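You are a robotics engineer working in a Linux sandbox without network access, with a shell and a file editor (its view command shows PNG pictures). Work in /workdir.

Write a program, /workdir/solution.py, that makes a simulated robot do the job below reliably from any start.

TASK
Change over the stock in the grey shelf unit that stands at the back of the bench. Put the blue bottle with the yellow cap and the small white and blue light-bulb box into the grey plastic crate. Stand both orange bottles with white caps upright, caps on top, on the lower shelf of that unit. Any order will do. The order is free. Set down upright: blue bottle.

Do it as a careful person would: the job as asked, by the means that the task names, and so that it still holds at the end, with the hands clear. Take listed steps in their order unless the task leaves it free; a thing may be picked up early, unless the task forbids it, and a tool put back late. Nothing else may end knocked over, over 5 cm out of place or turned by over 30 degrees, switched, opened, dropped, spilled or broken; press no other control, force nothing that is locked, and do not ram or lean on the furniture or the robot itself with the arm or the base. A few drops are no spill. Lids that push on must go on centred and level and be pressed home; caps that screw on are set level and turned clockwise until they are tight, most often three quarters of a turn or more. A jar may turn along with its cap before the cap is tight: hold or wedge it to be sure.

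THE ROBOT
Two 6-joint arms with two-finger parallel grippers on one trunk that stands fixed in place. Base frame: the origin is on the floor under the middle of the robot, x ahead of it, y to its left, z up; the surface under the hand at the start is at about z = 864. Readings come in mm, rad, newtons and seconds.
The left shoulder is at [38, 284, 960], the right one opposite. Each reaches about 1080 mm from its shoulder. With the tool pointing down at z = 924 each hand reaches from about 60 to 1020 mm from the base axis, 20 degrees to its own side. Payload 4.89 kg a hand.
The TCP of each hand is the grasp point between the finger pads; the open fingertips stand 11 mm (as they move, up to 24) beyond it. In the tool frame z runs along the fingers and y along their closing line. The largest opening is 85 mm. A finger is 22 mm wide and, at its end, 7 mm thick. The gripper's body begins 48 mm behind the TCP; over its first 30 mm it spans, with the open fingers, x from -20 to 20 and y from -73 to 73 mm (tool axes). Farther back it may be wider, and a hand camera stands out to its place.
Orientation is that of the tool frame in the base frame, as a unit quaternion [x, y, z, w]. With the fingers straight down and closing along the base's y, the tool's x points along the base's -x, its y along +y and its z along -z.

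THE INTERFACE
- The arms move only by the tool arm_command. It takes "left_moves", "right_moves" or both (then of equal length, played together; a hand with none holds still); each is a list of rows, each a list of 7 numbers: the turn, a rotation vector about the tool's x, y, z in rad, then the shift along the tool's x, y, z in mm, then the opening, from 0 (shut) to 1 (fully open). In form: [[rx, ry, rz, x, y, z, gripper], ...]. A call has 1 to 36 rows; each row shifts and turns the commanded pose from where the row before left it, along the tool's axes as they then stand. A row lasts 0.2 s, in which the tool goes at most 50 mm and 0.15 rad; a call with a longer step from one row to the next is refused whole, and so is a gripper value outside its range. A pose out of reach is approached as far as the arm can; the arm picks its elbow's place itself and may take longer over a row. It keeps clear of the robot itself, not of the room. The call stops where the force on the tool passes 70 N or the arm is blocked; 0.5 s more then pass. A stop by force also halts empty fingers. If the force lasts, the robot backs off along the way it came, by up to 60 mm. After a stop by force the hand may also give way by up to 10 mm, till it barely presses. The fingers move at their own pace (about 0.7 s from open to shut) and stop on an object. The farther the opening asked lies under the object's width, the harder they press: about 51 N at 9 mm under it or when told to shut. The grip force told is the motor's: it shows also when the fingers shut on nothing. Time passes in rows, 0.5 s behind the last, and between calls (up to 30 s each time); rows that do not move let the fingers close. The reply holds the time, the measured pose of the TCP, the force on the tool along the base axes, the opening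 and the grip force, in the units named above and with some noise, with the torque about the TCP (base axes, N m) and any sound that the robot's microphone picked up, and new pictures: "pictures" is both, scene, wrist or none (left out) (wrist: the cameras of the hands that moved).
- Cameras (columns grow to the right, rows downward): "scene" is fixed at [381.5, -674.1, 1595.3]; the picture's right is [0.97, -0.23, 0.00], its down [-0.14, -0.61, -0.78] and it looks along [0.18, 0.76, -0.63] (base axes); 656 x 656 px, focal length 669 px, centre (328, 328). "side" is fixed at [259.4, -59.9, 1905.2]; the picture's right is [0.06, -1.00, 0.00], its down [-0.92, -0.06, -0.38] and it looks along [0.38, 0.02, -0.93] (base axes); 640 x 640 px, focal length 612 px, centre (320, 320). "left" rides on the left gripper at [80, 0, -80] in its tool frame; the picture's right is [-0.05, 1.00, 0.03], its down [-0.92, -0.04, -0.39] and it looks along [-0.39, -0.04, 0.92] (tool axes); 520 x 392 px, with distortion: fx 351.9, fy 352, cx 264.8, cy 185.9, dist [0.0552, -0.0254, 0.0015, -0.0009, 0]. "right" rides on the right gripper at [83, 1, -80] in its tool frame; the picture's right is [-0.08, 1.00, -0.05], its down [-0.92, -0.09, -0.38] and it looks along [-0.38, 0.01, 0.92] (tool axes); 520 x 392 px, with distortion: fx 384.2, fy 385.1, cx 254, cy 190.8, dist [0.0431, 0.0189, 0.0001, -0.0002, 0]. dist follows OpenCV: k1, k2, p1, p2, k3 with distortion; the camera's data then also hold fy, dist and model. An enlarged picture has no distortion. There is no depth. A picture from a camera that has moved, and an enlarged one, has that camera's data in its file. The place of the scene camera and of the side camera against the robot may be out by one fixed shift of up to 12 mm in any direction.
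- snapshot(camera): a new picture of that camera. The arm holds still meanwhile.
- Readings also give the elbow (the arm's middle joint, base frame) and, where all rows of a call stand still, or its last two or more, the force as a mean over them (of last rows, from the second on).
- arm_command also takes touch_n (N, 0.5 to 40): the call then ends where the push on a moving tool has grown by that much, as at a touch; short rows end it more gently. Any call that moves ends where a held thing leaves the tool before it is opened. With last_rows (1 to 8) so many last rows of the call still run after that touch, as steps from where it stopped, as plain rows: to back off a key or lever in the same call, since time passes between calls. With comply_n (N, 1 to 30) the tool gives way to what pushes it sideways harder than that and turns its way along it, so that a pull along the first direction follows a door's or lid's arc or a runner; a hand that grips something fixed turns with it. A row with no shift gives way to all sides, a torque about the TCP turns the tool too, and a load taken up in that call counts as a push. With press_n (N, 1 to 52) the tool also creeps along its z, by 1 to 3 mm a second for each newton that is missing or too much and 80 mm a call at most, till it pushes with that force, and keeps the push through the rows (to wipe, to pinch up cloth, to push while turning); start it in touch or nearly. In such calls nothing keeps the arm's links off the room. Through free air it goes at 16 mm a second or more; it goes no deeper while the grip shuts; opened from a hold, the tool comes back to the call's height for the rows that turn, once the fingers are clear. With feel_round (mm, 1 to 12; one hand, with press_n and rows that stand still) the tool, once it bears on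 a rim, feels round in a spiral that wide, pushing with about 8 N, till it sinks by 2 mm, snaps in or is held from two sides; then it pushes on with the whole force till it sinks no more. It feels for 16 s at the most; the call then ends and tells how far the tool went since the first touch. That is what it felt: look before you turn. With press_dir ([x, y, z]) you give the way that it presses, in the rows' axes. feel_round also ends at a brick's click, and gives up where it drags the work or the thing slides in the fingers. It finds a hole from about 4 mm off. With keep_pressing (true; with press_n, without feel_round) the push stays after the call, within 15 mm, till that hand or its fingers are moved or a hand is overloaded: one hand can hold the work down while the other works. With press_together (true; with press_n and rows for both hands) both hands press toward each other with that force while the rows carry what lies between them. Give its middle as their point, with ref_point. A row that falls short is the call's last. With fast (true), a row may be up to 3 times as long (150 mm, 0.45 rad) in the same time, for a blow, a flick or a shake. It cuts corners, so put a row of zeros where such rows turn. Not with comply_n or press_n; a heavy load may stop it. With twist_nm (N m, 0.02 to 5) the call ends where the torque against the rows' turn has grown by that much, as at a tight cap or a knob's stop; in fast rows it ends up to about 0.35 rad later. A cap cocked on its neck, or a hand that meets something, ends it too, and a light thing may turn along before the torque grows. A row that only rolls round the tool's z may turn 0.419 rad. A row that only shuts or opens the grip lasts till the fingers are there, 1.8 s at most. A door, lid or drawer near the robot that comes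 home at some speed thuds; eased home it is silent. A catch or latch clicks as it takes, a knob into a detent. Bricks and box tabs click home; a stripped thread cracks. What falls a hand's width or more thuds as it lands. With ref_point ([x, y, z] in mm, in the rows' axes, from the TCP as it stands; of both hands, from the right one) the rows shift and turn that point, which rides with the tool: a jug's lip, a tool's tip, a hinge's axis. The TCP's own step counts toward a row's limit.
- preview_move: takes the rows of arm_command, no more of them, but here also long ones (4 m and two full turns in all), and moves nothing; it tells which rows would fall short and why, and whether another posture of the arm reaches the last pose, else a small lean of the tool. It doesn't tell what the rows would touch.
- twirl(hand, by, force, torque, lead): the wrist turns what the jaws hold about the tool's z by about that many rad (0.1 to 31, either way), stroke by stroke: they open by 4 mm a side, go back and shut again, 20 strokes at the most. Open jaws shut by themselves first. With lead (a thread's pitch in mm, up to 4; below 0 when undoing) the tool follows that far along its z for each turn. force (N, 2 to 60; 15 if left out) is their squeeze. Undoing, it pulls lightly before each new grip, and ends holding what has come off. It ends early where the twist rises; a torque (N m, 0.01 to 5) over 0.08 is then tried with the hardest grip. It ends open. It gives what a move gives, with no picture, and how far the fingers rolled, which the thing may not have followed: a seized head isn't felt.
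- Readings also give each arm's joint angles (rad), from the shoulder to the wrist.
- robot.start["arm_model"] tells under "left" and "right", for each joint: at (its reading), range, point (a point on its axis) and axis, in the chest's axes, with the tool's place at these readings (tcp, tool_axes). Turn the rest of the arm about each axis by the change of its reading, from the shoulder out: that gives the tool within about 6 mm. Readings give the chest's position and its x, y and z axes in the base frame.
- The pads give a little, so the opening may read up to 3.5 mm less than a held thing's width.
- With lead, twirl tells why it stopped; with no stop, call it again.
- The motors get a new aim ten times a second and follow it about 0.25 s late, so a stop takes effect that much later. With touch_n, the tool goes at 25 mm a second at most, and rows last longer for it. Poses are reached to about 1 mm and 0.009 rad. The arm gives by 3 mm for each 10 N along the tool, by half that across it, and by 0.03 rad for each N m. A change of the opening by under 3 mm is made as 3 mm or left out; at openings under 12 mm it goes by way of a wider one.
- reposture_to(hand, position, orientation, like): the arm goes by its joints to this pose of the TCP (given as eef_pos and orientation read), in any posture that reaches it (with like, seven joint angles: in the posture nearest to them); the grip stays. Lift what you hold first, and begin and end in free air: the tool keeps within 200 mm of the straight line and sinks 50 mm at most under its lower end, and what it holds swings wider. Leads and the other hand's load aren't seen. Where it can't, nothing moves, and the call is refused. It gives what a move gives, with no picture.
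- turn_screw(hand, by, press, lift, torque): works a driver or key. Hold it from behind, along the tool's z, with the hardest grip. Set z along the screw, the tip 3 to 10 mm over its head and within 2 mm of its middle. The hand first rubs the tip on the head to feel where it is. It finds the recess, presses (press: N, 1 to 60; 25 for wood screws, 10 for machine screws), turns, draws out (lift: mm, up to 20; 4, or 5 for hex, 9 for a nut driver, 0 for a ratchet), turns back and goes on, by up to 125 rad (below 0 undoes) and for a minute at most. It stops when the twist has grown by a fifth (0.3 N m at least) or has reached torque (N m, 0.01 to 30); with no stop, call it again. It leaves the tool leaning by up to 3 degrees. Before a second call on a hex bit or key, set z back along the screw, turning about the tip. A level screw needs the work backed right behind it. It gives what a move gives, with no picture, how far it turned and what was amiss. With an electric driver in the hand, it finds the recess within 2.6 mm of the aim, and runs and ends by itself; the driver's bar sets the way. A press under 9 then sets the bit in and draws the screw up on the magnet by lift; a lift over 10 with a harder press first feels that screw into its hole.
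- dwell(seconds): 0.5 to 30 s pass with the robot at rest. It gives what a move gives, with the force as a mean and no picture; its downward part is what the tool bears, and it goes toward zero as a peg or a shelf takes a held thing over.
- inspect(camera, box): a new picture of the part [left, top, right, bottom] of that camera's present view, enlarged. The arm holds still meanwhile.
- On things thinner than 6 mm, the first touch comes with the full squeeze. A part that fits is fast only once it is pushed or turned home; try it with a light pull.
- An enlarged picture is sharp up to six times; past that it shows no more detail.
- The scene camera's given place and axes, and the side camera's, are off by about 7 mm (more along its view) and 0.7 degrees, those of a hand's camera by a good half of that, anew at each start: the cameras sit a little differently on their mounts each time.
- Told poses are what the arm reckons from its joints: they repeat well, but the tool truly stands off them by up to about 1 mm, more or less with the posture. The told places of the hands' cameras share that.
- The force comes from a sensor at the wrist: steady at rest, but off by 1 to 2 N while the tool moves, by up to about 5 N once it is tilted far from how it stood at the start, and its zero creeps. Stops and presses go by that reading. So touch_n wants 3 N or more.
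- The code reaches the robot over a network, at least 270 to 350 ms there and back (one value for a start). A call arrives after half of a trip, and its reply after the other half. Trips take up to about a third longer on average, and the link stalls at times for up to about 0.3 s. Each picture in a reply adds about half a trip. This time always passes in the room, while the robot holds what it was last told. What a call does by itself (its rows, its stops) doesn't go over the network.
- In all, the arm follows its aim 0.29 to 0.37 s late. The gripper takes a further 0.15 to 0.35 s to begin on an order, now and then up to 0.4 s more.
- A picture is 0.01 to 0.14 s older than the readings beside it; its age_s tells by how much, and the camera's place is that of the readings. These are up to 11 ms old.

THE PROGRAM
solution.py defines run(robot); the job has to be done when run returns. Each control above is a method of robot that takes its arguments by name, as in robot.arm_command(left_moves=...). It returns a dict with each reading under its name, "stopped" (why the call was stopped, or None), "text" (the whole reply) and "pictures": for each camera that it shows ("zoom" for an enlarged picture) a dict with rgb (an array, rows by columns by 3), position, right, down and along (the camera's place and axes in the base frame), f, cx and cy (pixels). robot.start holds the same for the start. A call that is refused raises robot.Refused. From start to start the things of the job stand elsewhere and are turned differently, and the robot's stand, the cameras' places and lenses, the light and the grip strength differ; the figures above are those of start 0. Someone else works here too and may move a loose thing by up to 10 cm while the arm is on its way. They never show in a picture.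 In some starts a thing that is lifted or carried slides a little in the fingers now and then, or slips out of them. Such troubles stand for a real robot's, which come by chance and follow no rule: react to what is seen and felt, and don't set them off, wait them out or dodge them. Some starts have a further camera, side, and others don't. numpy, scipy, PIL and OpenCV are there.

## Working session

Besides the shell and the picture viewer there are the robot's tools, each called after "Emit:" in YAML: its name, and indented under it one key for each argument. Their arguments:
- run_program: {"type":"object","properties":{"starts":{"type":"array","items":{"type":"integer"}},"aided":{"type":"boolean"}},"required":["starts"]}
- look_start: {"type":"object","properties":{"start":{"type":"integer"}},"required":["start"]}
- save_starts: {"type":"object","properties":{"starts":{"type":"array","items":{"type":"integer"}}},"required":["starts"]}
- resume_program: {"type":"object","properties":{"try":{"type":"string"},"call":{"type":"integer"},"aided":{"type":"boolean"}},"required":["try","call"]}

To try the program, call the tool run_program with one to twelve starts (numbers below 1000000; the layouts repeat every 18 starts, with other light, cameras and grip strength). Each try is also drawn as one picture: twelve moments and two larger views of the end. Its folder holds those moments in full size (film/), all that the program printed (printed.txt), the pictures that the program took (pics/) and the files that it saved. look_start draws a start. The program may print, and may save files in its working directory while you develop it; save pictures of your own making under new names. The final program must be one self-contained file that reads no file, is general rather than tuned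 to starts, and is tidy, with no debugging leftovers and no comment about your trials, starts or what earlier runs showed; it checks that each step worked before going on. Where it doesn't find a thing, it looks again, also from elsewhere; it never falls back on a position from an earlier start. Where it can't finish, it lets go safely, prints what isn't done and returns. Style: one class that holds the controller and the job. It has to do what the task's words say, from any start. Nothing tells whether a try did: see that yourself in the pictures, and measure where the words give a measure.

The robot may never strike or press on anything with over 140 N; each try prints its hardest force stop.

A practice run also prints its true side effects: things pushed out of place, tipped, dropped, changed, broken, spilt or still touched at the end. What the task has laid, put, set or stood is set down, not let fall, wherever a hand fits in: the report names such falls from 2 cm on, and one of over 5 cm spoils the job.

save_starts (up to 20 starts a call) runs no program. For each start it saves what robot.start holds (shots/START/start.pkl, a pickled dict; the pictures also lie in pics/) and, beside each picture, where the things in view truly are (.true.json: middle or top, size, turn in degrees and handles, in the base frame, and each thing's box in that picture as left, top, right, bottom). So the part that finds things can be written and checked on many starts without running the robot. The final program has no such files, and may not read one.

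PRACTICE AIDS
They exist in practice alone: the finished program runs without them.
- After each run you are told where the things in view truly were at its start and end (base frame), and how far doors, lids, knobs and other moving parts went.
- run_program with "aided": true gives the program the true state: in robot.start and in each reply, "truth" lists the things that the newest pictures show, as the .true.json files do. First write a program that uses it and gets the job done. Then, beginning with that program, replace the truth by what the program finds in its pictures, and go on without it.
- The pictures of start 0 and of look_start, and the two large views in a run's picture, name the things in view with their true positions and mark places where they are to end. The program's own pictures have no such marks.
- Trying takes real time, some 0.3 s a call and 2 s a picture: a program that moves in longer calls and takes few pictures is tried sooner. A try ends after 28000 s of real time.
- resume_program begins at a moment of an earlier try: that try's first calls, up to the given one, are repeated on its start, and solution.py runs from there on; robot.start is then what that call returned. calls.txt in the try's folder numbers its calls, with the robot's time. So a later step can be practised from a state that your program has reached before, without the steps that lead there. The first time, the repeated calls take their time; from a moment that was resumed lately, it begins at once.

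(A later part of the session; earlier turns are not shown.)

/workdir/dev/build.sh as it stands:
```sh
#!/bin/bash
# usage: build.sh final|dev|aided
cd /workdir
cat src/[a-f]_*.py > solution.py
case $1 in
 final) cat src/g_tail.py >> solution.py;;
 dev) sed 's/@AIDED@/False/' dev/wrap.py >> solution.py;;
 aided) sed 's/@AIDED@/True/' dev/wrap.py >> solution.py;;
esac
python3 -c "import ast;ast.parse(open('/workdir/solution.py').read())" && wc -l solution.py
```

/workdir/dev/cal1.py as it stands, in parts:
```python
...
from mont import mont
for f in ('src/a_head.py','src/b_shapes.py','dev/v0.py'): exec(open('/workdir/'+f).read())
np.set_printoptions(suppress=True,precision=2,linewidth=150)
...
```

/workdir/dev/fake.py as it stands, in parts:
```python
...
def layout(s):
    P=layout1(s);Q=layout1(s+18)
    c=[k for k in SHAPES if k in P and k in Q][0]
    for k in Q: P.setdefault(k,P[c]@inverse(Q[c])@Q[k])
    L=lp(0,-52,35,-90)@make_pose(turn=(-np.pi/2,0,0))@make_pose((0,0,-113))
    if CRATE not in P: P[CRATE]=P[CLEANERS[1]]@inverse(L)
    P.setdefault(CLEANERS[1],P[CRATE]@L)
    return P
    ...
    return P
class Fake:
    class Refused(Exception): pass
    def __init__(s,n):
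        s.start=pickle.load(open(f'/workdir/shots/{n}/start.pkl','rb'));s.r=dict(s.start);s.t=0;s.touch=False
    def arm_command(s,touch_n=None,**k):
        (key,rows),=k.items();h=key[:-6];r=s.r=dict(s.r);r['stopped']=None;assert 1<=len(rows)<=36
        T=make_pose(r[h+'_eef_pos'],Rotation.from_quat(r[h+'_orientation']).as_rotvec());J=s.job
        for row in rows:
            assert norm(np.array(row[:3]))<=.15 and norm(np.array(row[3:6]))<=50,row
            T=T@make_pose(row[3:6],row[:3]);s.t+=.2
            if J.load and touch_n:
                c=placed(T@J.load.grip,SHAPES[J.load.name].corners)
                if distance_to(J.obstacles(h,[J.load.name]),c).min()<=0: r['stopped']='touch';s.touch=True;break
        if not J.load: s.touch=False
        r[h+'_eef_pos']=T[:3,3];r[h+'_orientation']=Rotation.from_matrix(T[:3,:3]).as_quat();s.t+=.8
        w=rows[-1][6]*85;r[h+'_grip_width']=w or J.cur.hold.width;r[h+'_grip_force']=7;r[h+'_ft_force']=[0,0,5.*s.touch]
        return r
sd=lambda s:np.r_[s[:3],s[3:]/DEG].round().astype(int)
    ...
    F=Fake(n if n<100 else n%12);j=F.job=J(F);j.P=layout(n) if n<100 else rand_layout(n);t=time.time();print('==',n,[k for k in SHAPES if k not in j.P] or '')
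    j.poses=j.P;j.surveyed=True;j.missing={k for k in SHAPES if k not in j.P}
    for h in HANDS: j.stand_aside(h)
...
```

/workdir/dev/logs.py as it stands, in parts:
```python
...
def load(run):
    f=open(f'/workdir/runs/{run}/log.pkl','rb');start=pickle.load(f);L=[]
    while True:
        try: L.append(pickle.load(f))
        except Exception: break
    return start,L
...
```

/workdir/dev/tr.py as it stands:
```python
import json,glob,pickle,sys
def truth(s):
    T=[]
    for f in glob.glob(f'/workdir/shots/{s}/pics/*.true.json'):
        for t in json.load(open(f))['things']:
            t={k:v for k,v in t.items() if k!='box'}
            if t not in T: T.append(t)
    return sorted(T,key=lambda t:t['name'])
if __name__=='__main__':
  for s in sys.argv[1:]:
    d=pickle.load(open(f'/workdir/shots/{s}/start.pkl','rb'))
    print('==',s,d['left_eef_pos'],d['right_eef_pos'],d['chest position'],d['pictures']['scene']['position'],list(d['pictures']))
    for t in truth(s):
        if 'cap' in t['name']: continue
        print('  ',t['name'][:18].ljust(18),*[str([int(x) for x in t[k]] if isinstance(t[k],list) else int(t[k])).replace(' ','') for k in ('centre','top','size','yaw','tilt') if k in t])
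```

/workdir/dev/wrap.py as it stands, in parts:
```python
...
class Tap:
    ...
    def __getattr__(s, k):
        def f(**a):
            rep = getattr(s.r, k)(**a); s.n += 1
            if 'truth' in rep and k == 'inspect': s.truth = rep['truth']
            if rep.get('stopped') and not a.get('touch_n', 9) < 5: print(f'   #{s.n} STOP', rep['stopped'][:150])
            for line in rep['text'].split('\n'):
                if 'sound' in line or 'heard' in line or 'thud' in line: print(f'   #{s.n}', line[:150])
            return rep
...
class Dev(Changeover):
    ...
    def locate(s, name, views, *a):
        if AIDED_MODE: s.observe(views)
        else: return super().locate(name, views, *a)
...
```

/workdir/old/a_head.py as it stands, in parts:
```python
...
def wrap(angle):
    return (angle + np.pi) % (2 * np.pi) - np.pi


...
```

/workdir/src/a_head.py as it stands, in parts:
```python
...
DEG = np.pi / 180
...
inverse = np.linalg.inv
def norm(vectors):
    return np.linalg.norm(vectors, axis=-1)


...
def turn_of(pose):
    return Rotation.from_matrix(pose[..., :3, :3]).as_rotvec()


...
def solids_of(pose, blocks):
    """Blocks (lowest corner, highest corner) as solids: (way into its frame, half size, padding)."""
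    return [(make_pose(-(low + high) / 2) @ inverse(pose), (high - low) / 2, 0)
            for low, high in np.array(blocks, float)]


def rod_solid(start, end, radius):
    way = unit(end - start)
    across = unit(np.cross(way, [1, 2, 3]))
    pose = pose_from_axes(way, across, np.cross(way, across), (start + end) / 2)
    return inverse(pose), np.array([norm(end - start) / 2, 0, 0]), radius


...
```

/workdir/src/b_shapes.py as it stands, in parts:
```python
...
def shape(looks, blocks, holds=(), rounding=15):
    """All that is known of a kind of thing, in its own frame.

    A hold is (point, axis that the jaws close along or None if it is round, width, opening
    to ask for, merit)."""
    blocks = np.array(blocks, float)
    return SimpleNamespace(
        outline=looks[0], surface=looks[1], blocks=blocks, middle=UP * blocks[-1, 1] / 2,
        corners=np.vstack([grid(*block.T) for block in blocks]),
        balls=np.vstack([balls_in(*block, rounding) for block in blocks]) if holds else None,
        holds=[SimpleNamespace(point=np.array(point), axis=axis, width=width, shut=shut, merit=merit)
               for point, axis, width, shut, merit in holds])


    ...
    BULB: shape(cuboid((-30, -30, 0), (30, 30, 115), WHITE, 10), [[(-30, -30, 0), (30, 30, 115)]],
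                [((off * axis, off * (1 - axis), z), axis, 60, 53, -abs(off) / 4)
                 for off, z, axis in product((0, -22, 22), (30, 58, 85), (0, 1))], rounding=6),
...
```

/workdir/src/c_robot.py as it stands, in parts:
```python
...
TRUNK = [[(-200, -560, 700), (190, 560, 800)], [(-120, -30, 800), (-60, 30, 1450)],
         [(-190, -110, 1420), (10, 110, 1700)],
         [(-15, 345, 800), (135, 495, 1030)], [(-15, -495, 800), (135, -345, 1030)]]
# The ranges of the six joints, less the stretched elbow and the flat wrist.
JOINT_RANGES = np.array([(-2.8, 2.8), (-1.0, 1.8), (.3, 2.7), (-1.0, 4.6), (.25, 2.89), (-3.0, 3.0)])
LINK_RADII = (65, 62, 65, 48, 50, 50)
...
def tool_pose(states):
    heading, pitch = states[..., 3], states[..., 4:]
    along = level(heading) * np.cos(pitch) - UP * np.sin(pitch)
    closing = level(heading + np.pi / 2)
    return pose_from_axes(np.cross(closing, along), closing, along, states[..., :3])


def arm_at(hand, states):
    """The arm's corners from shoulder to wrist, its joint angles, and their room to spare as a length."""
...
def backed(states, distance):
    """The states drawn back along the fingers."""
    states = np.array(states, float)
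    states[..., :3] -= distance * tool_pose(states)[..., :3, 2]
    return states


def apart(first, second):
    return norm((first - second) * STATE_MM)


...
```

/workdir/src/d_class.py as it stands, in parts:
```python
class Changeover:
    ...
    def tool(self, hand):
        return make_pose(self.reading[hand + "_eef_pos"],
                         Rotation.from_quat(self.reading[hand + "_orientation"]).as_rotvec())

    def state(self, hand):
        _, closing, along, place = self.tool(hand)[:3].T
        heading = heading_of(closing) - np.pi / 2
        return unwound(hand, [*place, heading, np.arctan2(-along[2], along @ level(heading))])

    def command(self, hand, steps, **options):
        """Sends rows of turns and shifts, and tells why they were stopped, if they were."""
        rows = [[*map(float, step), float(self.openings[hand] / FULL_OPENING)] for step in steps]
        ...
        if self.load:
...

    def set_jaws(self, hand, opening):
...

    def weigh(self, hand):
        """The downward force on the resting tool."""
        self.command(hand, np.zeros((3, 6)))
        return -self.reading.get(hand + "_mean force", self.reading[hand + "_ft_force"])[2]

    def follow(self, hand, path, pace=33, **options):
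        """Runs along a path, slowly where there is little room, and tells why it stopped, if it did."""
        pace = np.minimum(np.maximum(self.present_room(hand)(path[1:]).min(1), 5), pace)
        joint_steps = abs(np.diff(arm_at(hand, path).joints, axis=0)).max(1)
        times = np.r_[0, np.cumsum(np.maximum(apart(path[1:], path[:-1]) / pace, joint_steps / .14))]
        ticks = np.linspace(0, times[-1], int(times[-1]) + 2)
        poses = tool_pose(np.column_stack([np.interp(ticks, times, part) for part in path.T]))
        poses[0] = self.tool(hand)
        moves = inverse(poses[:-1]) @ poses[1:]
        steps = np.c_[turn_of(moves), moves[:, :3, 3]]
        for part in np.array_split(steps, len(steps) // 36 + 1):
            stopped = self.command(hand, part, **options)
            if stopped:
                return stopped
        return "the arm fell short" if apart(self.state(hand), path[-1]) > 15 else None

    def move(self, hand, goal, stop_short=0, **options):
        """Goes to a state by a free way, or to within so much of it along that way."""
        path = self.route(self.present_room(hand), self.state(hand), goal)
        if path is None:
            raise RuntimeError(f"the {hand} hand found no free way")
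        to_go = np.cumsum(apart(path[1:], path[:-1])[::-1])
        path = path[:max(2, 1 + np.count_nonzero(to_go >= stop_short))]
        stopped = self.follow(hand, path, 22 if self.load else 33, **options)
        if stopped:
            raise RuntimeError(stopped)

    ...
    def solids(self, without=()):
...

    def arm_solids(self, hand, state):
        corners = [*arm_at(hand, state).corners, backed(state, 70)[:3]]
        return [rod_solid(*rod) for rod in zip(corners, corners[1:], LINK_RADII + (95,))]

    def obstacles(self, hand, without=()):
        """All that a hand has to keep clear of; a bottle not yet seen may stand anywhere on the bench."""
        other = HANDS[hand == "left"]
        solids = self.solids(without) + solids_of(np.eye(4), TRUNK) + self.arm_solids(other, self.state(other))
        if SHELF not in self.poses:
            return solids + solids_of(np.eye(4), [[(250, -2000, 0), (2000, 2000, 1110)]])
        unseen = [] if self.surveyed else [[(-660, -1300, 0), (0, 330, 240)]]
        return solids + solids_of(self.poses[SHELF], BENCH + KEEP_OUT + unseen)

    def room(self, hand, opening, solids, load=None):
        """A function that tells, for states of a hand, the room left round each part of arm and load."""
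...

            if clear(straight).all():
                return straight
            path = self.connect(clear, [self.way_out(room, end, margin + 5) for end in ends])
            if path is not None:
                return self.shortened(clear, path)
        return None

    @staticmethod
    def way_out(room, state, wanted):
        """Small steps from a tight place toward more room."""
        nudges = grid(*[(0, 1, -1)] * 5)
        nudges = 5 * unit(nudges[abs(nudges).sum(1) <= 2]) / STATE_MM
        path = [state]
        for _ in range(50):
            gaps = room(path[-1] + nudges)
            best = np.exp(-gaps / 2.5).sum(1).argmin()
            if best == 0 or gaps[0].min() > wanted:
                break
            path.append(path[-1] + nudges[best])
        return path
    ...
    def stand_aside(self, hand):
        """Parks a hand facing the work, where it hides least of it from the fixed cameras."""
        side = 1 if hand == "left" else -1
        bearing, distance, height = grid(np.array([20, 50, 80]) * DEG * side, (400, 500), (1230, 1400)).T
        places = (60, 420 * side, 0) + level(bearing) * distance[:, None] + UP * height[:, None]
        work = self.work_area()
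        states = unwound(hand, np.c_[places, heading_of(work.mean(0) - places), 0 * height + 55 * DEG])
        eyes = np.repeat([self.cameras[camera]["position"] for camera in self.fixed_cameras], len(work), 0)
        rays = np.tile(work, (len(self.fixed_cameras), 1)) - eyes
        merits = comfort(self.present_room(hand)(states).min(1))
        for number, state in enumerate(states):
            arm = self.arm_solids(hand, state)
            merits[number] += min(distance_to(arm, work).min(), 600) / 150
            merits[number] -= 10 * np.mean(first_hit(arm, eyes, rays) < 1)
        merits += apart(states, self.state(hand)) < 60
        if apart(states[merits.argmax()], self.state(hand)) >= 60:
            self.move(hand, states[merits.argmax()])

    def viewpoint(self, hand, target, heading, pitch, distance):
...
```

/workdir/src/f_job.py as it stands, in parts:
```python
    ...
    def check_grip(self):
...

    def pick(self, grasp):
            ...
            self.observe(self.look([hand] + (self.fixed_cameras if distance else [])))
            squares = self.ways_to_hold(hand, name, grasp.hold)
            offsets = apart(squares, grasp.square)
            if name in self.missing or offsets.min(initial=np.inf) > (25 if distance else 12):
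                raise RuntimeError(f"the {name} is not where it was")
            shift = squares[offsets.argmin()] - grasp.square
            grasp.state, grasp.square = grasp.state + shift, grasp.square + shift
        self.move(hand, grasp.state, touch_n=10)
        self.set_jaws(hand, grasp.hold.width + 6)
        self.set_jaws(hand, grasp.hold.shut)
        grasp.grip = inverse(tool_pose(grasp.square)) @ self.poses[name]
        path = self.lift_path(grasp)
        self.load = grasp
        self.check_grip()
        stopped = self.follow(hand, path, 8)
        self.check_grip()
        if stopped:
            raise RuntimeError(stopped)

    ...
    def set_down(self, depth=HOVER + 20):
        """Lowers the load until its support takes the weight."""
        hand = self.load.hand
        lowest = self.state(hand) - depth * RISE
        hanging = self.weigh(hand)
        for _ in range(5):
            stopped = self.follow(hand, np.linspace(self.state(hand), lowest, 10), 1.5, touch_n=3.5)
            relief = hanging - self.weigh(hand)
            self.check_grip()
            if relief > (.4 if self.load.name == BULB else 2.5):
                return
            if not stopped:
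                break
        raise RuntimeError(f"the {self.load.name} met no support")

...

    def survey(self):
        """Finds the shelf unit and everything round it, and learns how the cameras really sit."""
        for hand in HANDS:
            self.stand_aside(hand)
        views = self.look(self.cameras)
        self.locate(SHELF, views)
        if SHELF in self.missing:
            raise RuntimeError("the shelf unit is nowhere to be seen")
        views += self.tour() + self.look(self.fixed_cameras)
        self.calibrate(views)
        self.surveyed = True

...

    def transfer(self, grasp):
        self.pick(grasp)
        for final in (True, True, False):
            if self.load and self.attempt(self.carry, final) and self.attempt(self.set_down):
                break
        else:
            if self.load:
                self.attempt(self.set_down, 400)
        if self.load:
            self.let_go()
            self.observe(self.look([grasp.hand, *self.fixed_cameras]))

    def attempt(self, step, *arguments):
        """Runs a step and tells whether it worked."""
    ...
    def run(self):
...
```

View /workdir/pics/m1.png

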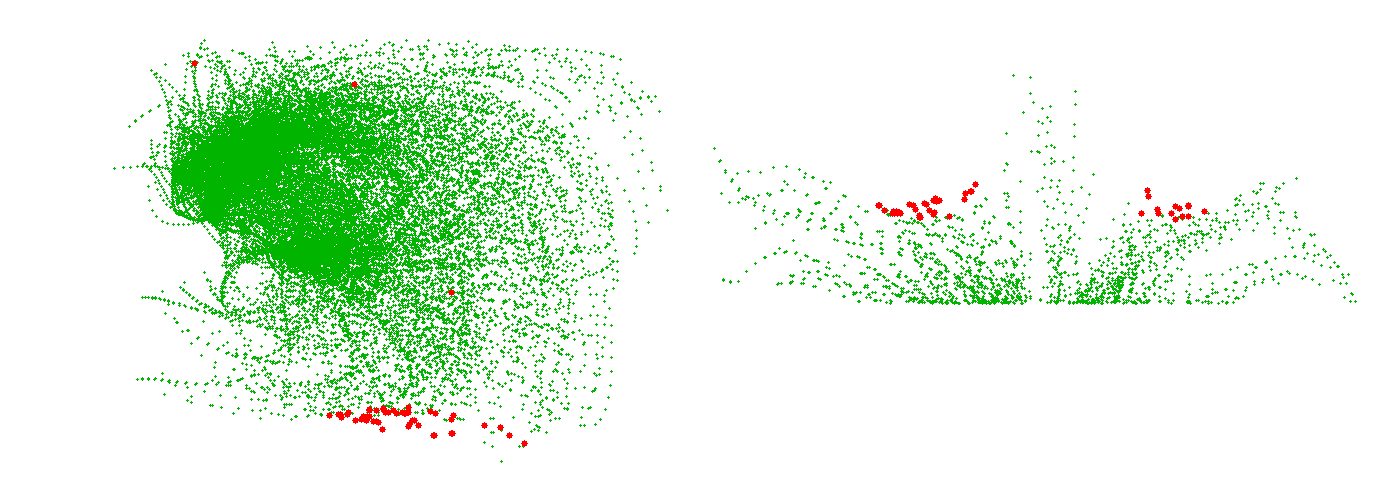

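```bash
cd /workdir && python3 - <<'E'
p='src/c_robot.py';s=open(p).read()
s=s.replace("(.25, 2.89)","(.25, 2.52)").replace("less the stretched elbow and the flat wrist.","less where the arm is stretched or the wrist is flat or folded back.")
open(p,'w').write(s)
p='src/d_class.py';s=open(p).read()
a=s.index("        poses = tool_pose(np.column_stack");b=s.index("    def move(self")
s=s[:a]+'''        states = np.column_stack([np.interp(ticks, times, part) for part in path.T])
        for leg in np.array_split(states, len(states) // 30 + 1):
            poses = np.vstack([[self.tool(hand)], tool_pose(leg)])
            moves = inverse(poses[:-1]) @ poses[1:]
            steps = np.c_[turn_of(moves), moves[:, :3, 3]]
            shares = int(norm(steps[0, :3]) / .145) + 1
            steps = np.vstack([steps[0] / shares] * shares + [steps[1:]])
            stopped = self.command(hand, steps, **options)
            if stopped or apart(self.state(hand), leg[-1]) > 12:
                return stopped or "the arm fell short"
        return None

'''+s[b:]
s=s.replace("ticks = np.linspace(0, times[-1], int(times[-1]) + 2)","ticks = np.linspace(0, times[-1], int(times[-1]) + 2)[1:]")
s=s.replace('''    def arm_solids(self, hand, state):
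        corners = [*arm_at(hand, state).corners, backed(state, 70)[:3]]
        return [rod_solid(*rod) for rod in zip(corners, corners[1:], LINK_RADII + (95,))]
''','''    @staticmethod
    def arm_solids(hand, state, margin=0):
        corners = [*arm_at(hand, state).corners, backed(state, 70)[:3]]
        return [rod_solid(*rod) for rod in zip(corners, corners[1:], np.r_[LINK_RADII, 95] + margin)]
''')
s=s.replace("        solids = self.solids(without) + solids_of(np.eye(4), TRUNK) + self.arm_solids(other, self.state(other))","        solids = self.solids(without) + solids_of(np.eye(4), TRUNK)\n        solids += self.arm_solids(other, self.state(other), margin=40)")
s=s.replace("    def weigh(self, hand):\n        \"\"\"The downward force on the resting tool.\"\"\"\n        self.command(hand, np.zeros((3, 6)))","    def weigh(self, hand, sink=0):\n        \"\"\"The downward force on the tool at rest, after it has sunk by so much.\"\"\"\n        self.command(hand, [[0, 0, 0, *-sink * self.tool(hand)[2, :3]], *np.zeros((4, 6))])")
open(p,'w').write(s)
p='src/f_job.py';s=open(p).read()
a=s.index("        for _ in range(5):\n            stopped");b=s.index("        raise RuntimeError(f\"the {self.load.name} met no")
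s=s[:a]+'''        for _ in range(4):
            touched = self.follow(hand, np.linspace(self.state(hand), lowest, 10), 1.5, touch_n=3)
            self.check_grip()
            if not touched:
                break
            if any(hanging - self.weigh(hand, sink=1) > 2 for _ in range(3)):
                return
'''+s[b:]
s=s.replace('''        self.set_jaws(hand, grasp.hold.width + 6)
        self.set_jaws(hand, grasp.hold.shut)
''','''        self.set_jaws(hand, grasp.hold.width + 6)
        for opening in grasp.hold.squeezes:
            self.set_jaws(hand, opening)
            if self.reading[hand + "_grip_force"] > 5:
                break
''')
open(p,'w').write(s)
p='src/b_shapes.py';s=open(p).read()
s=s.replace("shut=shut","squeezes=squeezes").replace("width, shut, merit","width, squeezes, merit").replace("width, opening\n    to ask for, merit)","width, openings\n    to ask for in turn until the grip bites, merit)")
for w in (37,42,76,30,45,79): s=s.replace(f", {w}, 0, 0)",f", {w}, [0], 0)").replace(f", {w}, 0, -8)",f", {w}, [0], -8)")
s=s.replace("axis, 60, 53,","axis, 60, [54.5, 51.3, 48],")
open(p,'w').write(s)
p='dev/fake.py';s=open(p).read()
a=s.index("    def survey");b=s.index("    def transfer")
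s=s[:a]+'''    def locate(s,n,v): s.poses[n]=s.P[n];s.missing.discard(n)
    def calibrate(s,v): s.poses=s.P;s.missing-=set(s.P)
    def viewpoint(s,h,t,*a):
        v=super().viewpoint(h,t,*a)
        if v is None or VERB: print('   view',h,np.array(a)/(DEG,DEG,1),v is not None and (sd(v),round(norm(v[:3]-t))))
        return v
'''+s[b:]
a=s.index("    j.poses=j.P;");b=s.index("    j.run()")
s=s[:a]+s[b:]
s=s.replace("class Fake:","import os;VERB=os.environ.get('V')\nclass Fake:")
open(p,'w').write(s)
p='dev/wrap.py';s=open(p).read()
s=s.replace("or 'thud' in line","or 'thud' in line or 'short by' in line")
open(p,'w').write(s)
E
grep -n "None, 3\|\[0\], " src/b_shapes.py; export OMP_NUM_THREADS=1 OPENBLAS_NUM_THREADS=1; V=1 python3 dev/fake.py 0 12 2>&1 | tail -40
```

```text
100:        outline=looks[0], surface=looks[1], blocks=blocks, middle=UP * blocks[-1, 1] / 2,
125:    [((0, 0, 215), None, 37, [0], 0), ((0, 0, 150), 1, 42, [0], 0), ((0, 0, 110), 0, 76, [0], -8)])
144:        [((0, 0, 184), None, 30, [0], 0), ((0, 0, 102), 1, 45, [0], 0), ((0, 0, 95), 0, 79, [0], -8)]),
== 0 
   view left [-63.2  90.  550. ] (array([ 378, -167, 1311,  -63,   75]), 405)
   view left [-76.6  90.  480. ] (array([ 490,  156, 1256,  -77,   90]), 336)
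   view left [  3.4 105.  480. ] (array([ 522,  124, 1257,    3,  105]), 336)
   view left [-20.1  45.  500. ] (array([ 601,  241, 1243,  -20,   45]), 356)
survey: the left hand found no free way
Not done: light-bulb box, blue bottle, first orange bottle, second orange bottle
   cpu 3 robot 25
== 12 ['battery box']
   view left [ -4.9  90.  550. ] (array([ 555,  397, 1331,   -5,   90]), 399)
   view left [  2.2  90.  480. ] (array([ 310,  729, 1245,    2,   90]), 330)
   view left [ 82.2 105.  480. ] (array([ 368,  729, 1253,   82,  105]), 330)
   view left [ 44.5  45.  500. ] (array([ 418,  797, 1217,   44,   45]), 350)
   view right [ 53.2  90.  550. ] (array([ 509,  126, 1230,   53,   60]), 401)
   view right [ 34.1  90.  480. ] (array([ 459,  255, 1181,   94,   45]), 531)
   view right [114.1 105.  480. ] (array([ 385,  174, 1418,   84,   60]), 732)
   view right [ 67.6  45.  500. ] (array([ 606,  259, 1197,   83,   30]), 752)
  second l z215 [17 90] m-15 [-2  8  0  0] arc30 -> [45  0] [ -5 180  68]
  light- l z85 [ 0 38] m-8  arc0 -> [ 0 38] [75  0 10]
  blue b l z184 [45 16] m-15  arc1 -> [ 0 16] [-100   35   10]
  first  l z150 [-40  30] m-9  arc0 -> [15 30] [  -5 -220   68]
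The stock is changed over.
   cpu 10 robot 200
```

```bash
cd /workdir && cat > /tmp/e.py <<'E'
import sys;sys.path.insert(0,'/workdir/dev')
from fake import *
class K(J):
    def route(s,room,a,b):
        r=super().route(room,a,b);g=room(np.array([a,b]));print(sd(a),sd(b),g.min(1),g.argmin(1),g.shape,r is not None and len(r));return r
F=Fake(0);j=F.job=K(F);j.P=layout(0);j.run()
E
python3 /tmp/e.py
```

```text
[ 521  208 1199    0   90] [ 436  557 1230  -75   55] [74.9 47.4] [90 66] (2, 91) 104
[ 373 -106 1274    0   90] [ 436 -557 1400   75   55] [74.9 30. ] [90 66] (2, 91) 121
[ 436  557 1230  -75   55] [ 378 -167 1311  -63   75] [-3.7 73.9] [ 6 90] (2, 91) 150
[ 378 -167 1311  -63   75] [ 490  156 1256  -77   90] [73.9 74.9] [90 90] (2, 91) 74
[ 490  156 1256  -77   90] [ 522  124 1257    3  105] [74.9 65.8] [90 66] (2, 91) 74
[ 522  124 1257    3  105] [ 601  241 1243  -20   45] [65.8 70.7] [66 90] (2, 91) 65
[ 601  241 1243  -20   45] [ 147  912 1230  -58   55] [70.7 31.8] [90 88] (2, 91) False
survey: the left hand found no free way
Not done: light-bulb box, blue bottle, first orange bottle, second orange bottle
```

```bash
cd /workdir && cat > /tmp/e.py <<'E'
import sys;sys.path.insert(0,'/workdir/dev')
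from fake import *
class K(J):
    def route(s,room,a,b):
        r=super().route(room,a,b)
        if r is None:
            p=np.linspace(a,b,14);g=room(p);print(g.min(1),g.argmin(1));print(arm_at('left',p).joints[::3].round(2).tolist())
            print([ (sd(q),room(q[None]).min().round()) for q in s.way_out(room,b,60)][-1])
        return r
F=Fake(0);j=F.job=K(F);j.P=layout(0);j.run()
E
python3 /tmp/e.py
```

```text
[70.7 68.5 66.4 54.7 45.3 10.7 -8.1 -8.8 -2.4  3.   6.1 12.5 28.  31.8] [90 90 90 69 66 66 66 66 66 66 66 66 66 88]
[[0.04, -0.21, 1.85, 2.39, 1.3, 0.28], [0.65, -0.53, 1.96, 1.78, 0.9, 1.03], [1.28, -0.48, 1.76, 0.98, 0.92, 2.04], [1.6, -0.18, 1.5, 0.8, 1.14, 2.52], [1.74, 0.19, 1.11, 0.72, 1.32, 2.77]]
(array([ 161,  961, 1230,  -48,   55]), np.float64(62.0))
survey: the left hand found no free way
Not done: light-bulb box, blue bottle, first orange bottle, second orange bottle
```

```bash
cd /workdir && python3 - <<'E'
p='src/d_class.py';s=open(p).read()
s=s.replace("(250, -2000, 0)","(320, -2000, 0)").replace("(-660, -1300, 0), (0, 330, 240)","(-540, -1300, 0), (0, 330, 240)")
s=s.replace('''        merits += apart(states, self.state(hand)) < 60
        if apart(states[merits.argmax()], self.state(hand)) >= 60:
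            self.move(hand, states[merits.argmax()])
''','''        ways = apart(states, self.state(hand))
        for best in np.argsort(ways / 600 - merits)[:3]:
            if ways[best] < 80 or self.attempt(self.move, hand, states[best]):
                return
''')
open(p,'w').write(s)
E
export OMP_NUM_THREADS=1 OPENBLAS_NUM_THREADS=1; cat > dev/all.sh <<'E'
#!/bin/bash
# offline planning check: all.sh first last
export OMP_NUM_THREADS=1 OPENBLAS_NUM_THREADS=1; cd /workdir
python3 dev/fake.py $(seq $1 2 $2) > /tmp/a.txt 2>&1 &  python3 dev/fake.py $(seq $(($1+1)) 2 $2) > /tmp/b.txt 2>&1; wait
cat /tmp/a.txt /tmp/b.txt | grep -v "changed over" | grep -v -E " m-([0-9]|1[0-9]|2[0-2]) [^/]*$" | sed "s/arc[01] //; s/  */ /g; s/\['battery box'\]//" | tr '\n' '|' | sed 's/|==/\n/g'
E
chmod +x dev/all.sh; dev/all.sh 0 17; dev/build.sh aided
```

```text
== 0 | cpu 9 robot 219
 2 | light- l z85 [-35 45] m-25 -> [75 45] [100 70 10]| second r z215 [28 90] m-26 [-4 7 0 0] arc2 e139/3/66 -> [0 0] [ -5 -40 68]| cpu 18 robot 244
 4 | cpu 10 robot 207
 6 | blue b l z184 [ 0 16] m-11 L427/3/46 -> [-45 16] [-100 -35 10]| cpu 12 robot 210
 8 | light- r z85 [-29 30] m-27 [4 7 0 0] e50/4/36 -> [105 30] [-75 -35 10]| cpu 10 robot 217
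 10 | cpu 10 robot 211
 12 | cpu 9 robot 198
 14 | cpu 9 robot 215
 16 | second l z215 [150 90] m-17 [-4 -7 0 0] arc30 L814/17/0 -> [0 0] [ -5 200 68]| light- l z85 [-11 38] m-11 [-2 -8 0 0] e50/4/50 -> [-60 38] [-75 0 10]| cpu 9 robot 229
 1 | cpu 9 robot 231
 3 | cpu 8 robot 225
 5 | second l z215 [145 90] m-17 [-5 -7 0 0] arc26 L939/20/0 -> [0 0] [ -5 -200 68]| cpu 11 robot 243
 7 | light- l z85 [36 38] m-11 [-5 6 0 0] e50/4/50 -> [30 38] [-75 35 10]| cpu 11 robot 215
 9 | light- l z85 [-21 45] m-15 [-3 -7 0 0] e50/4/50 -> [ 0 45] [75 35 10]| cpu 8 robot 236
 11 | blue b l z184 [ 0 16] m-23 -> [15 16] [100 70 10]| cpu 13 robot 203
 13 | second l z215 [-144 90] m-22 [ 5 -6 0 0] arc30 L919/17/0 -> [30 0] [ -5 240 68]| cpu 14 robot 217
 15 | cpu 9 robot 211
 17 | cpu 9 robot 219|1058 solution.py
```

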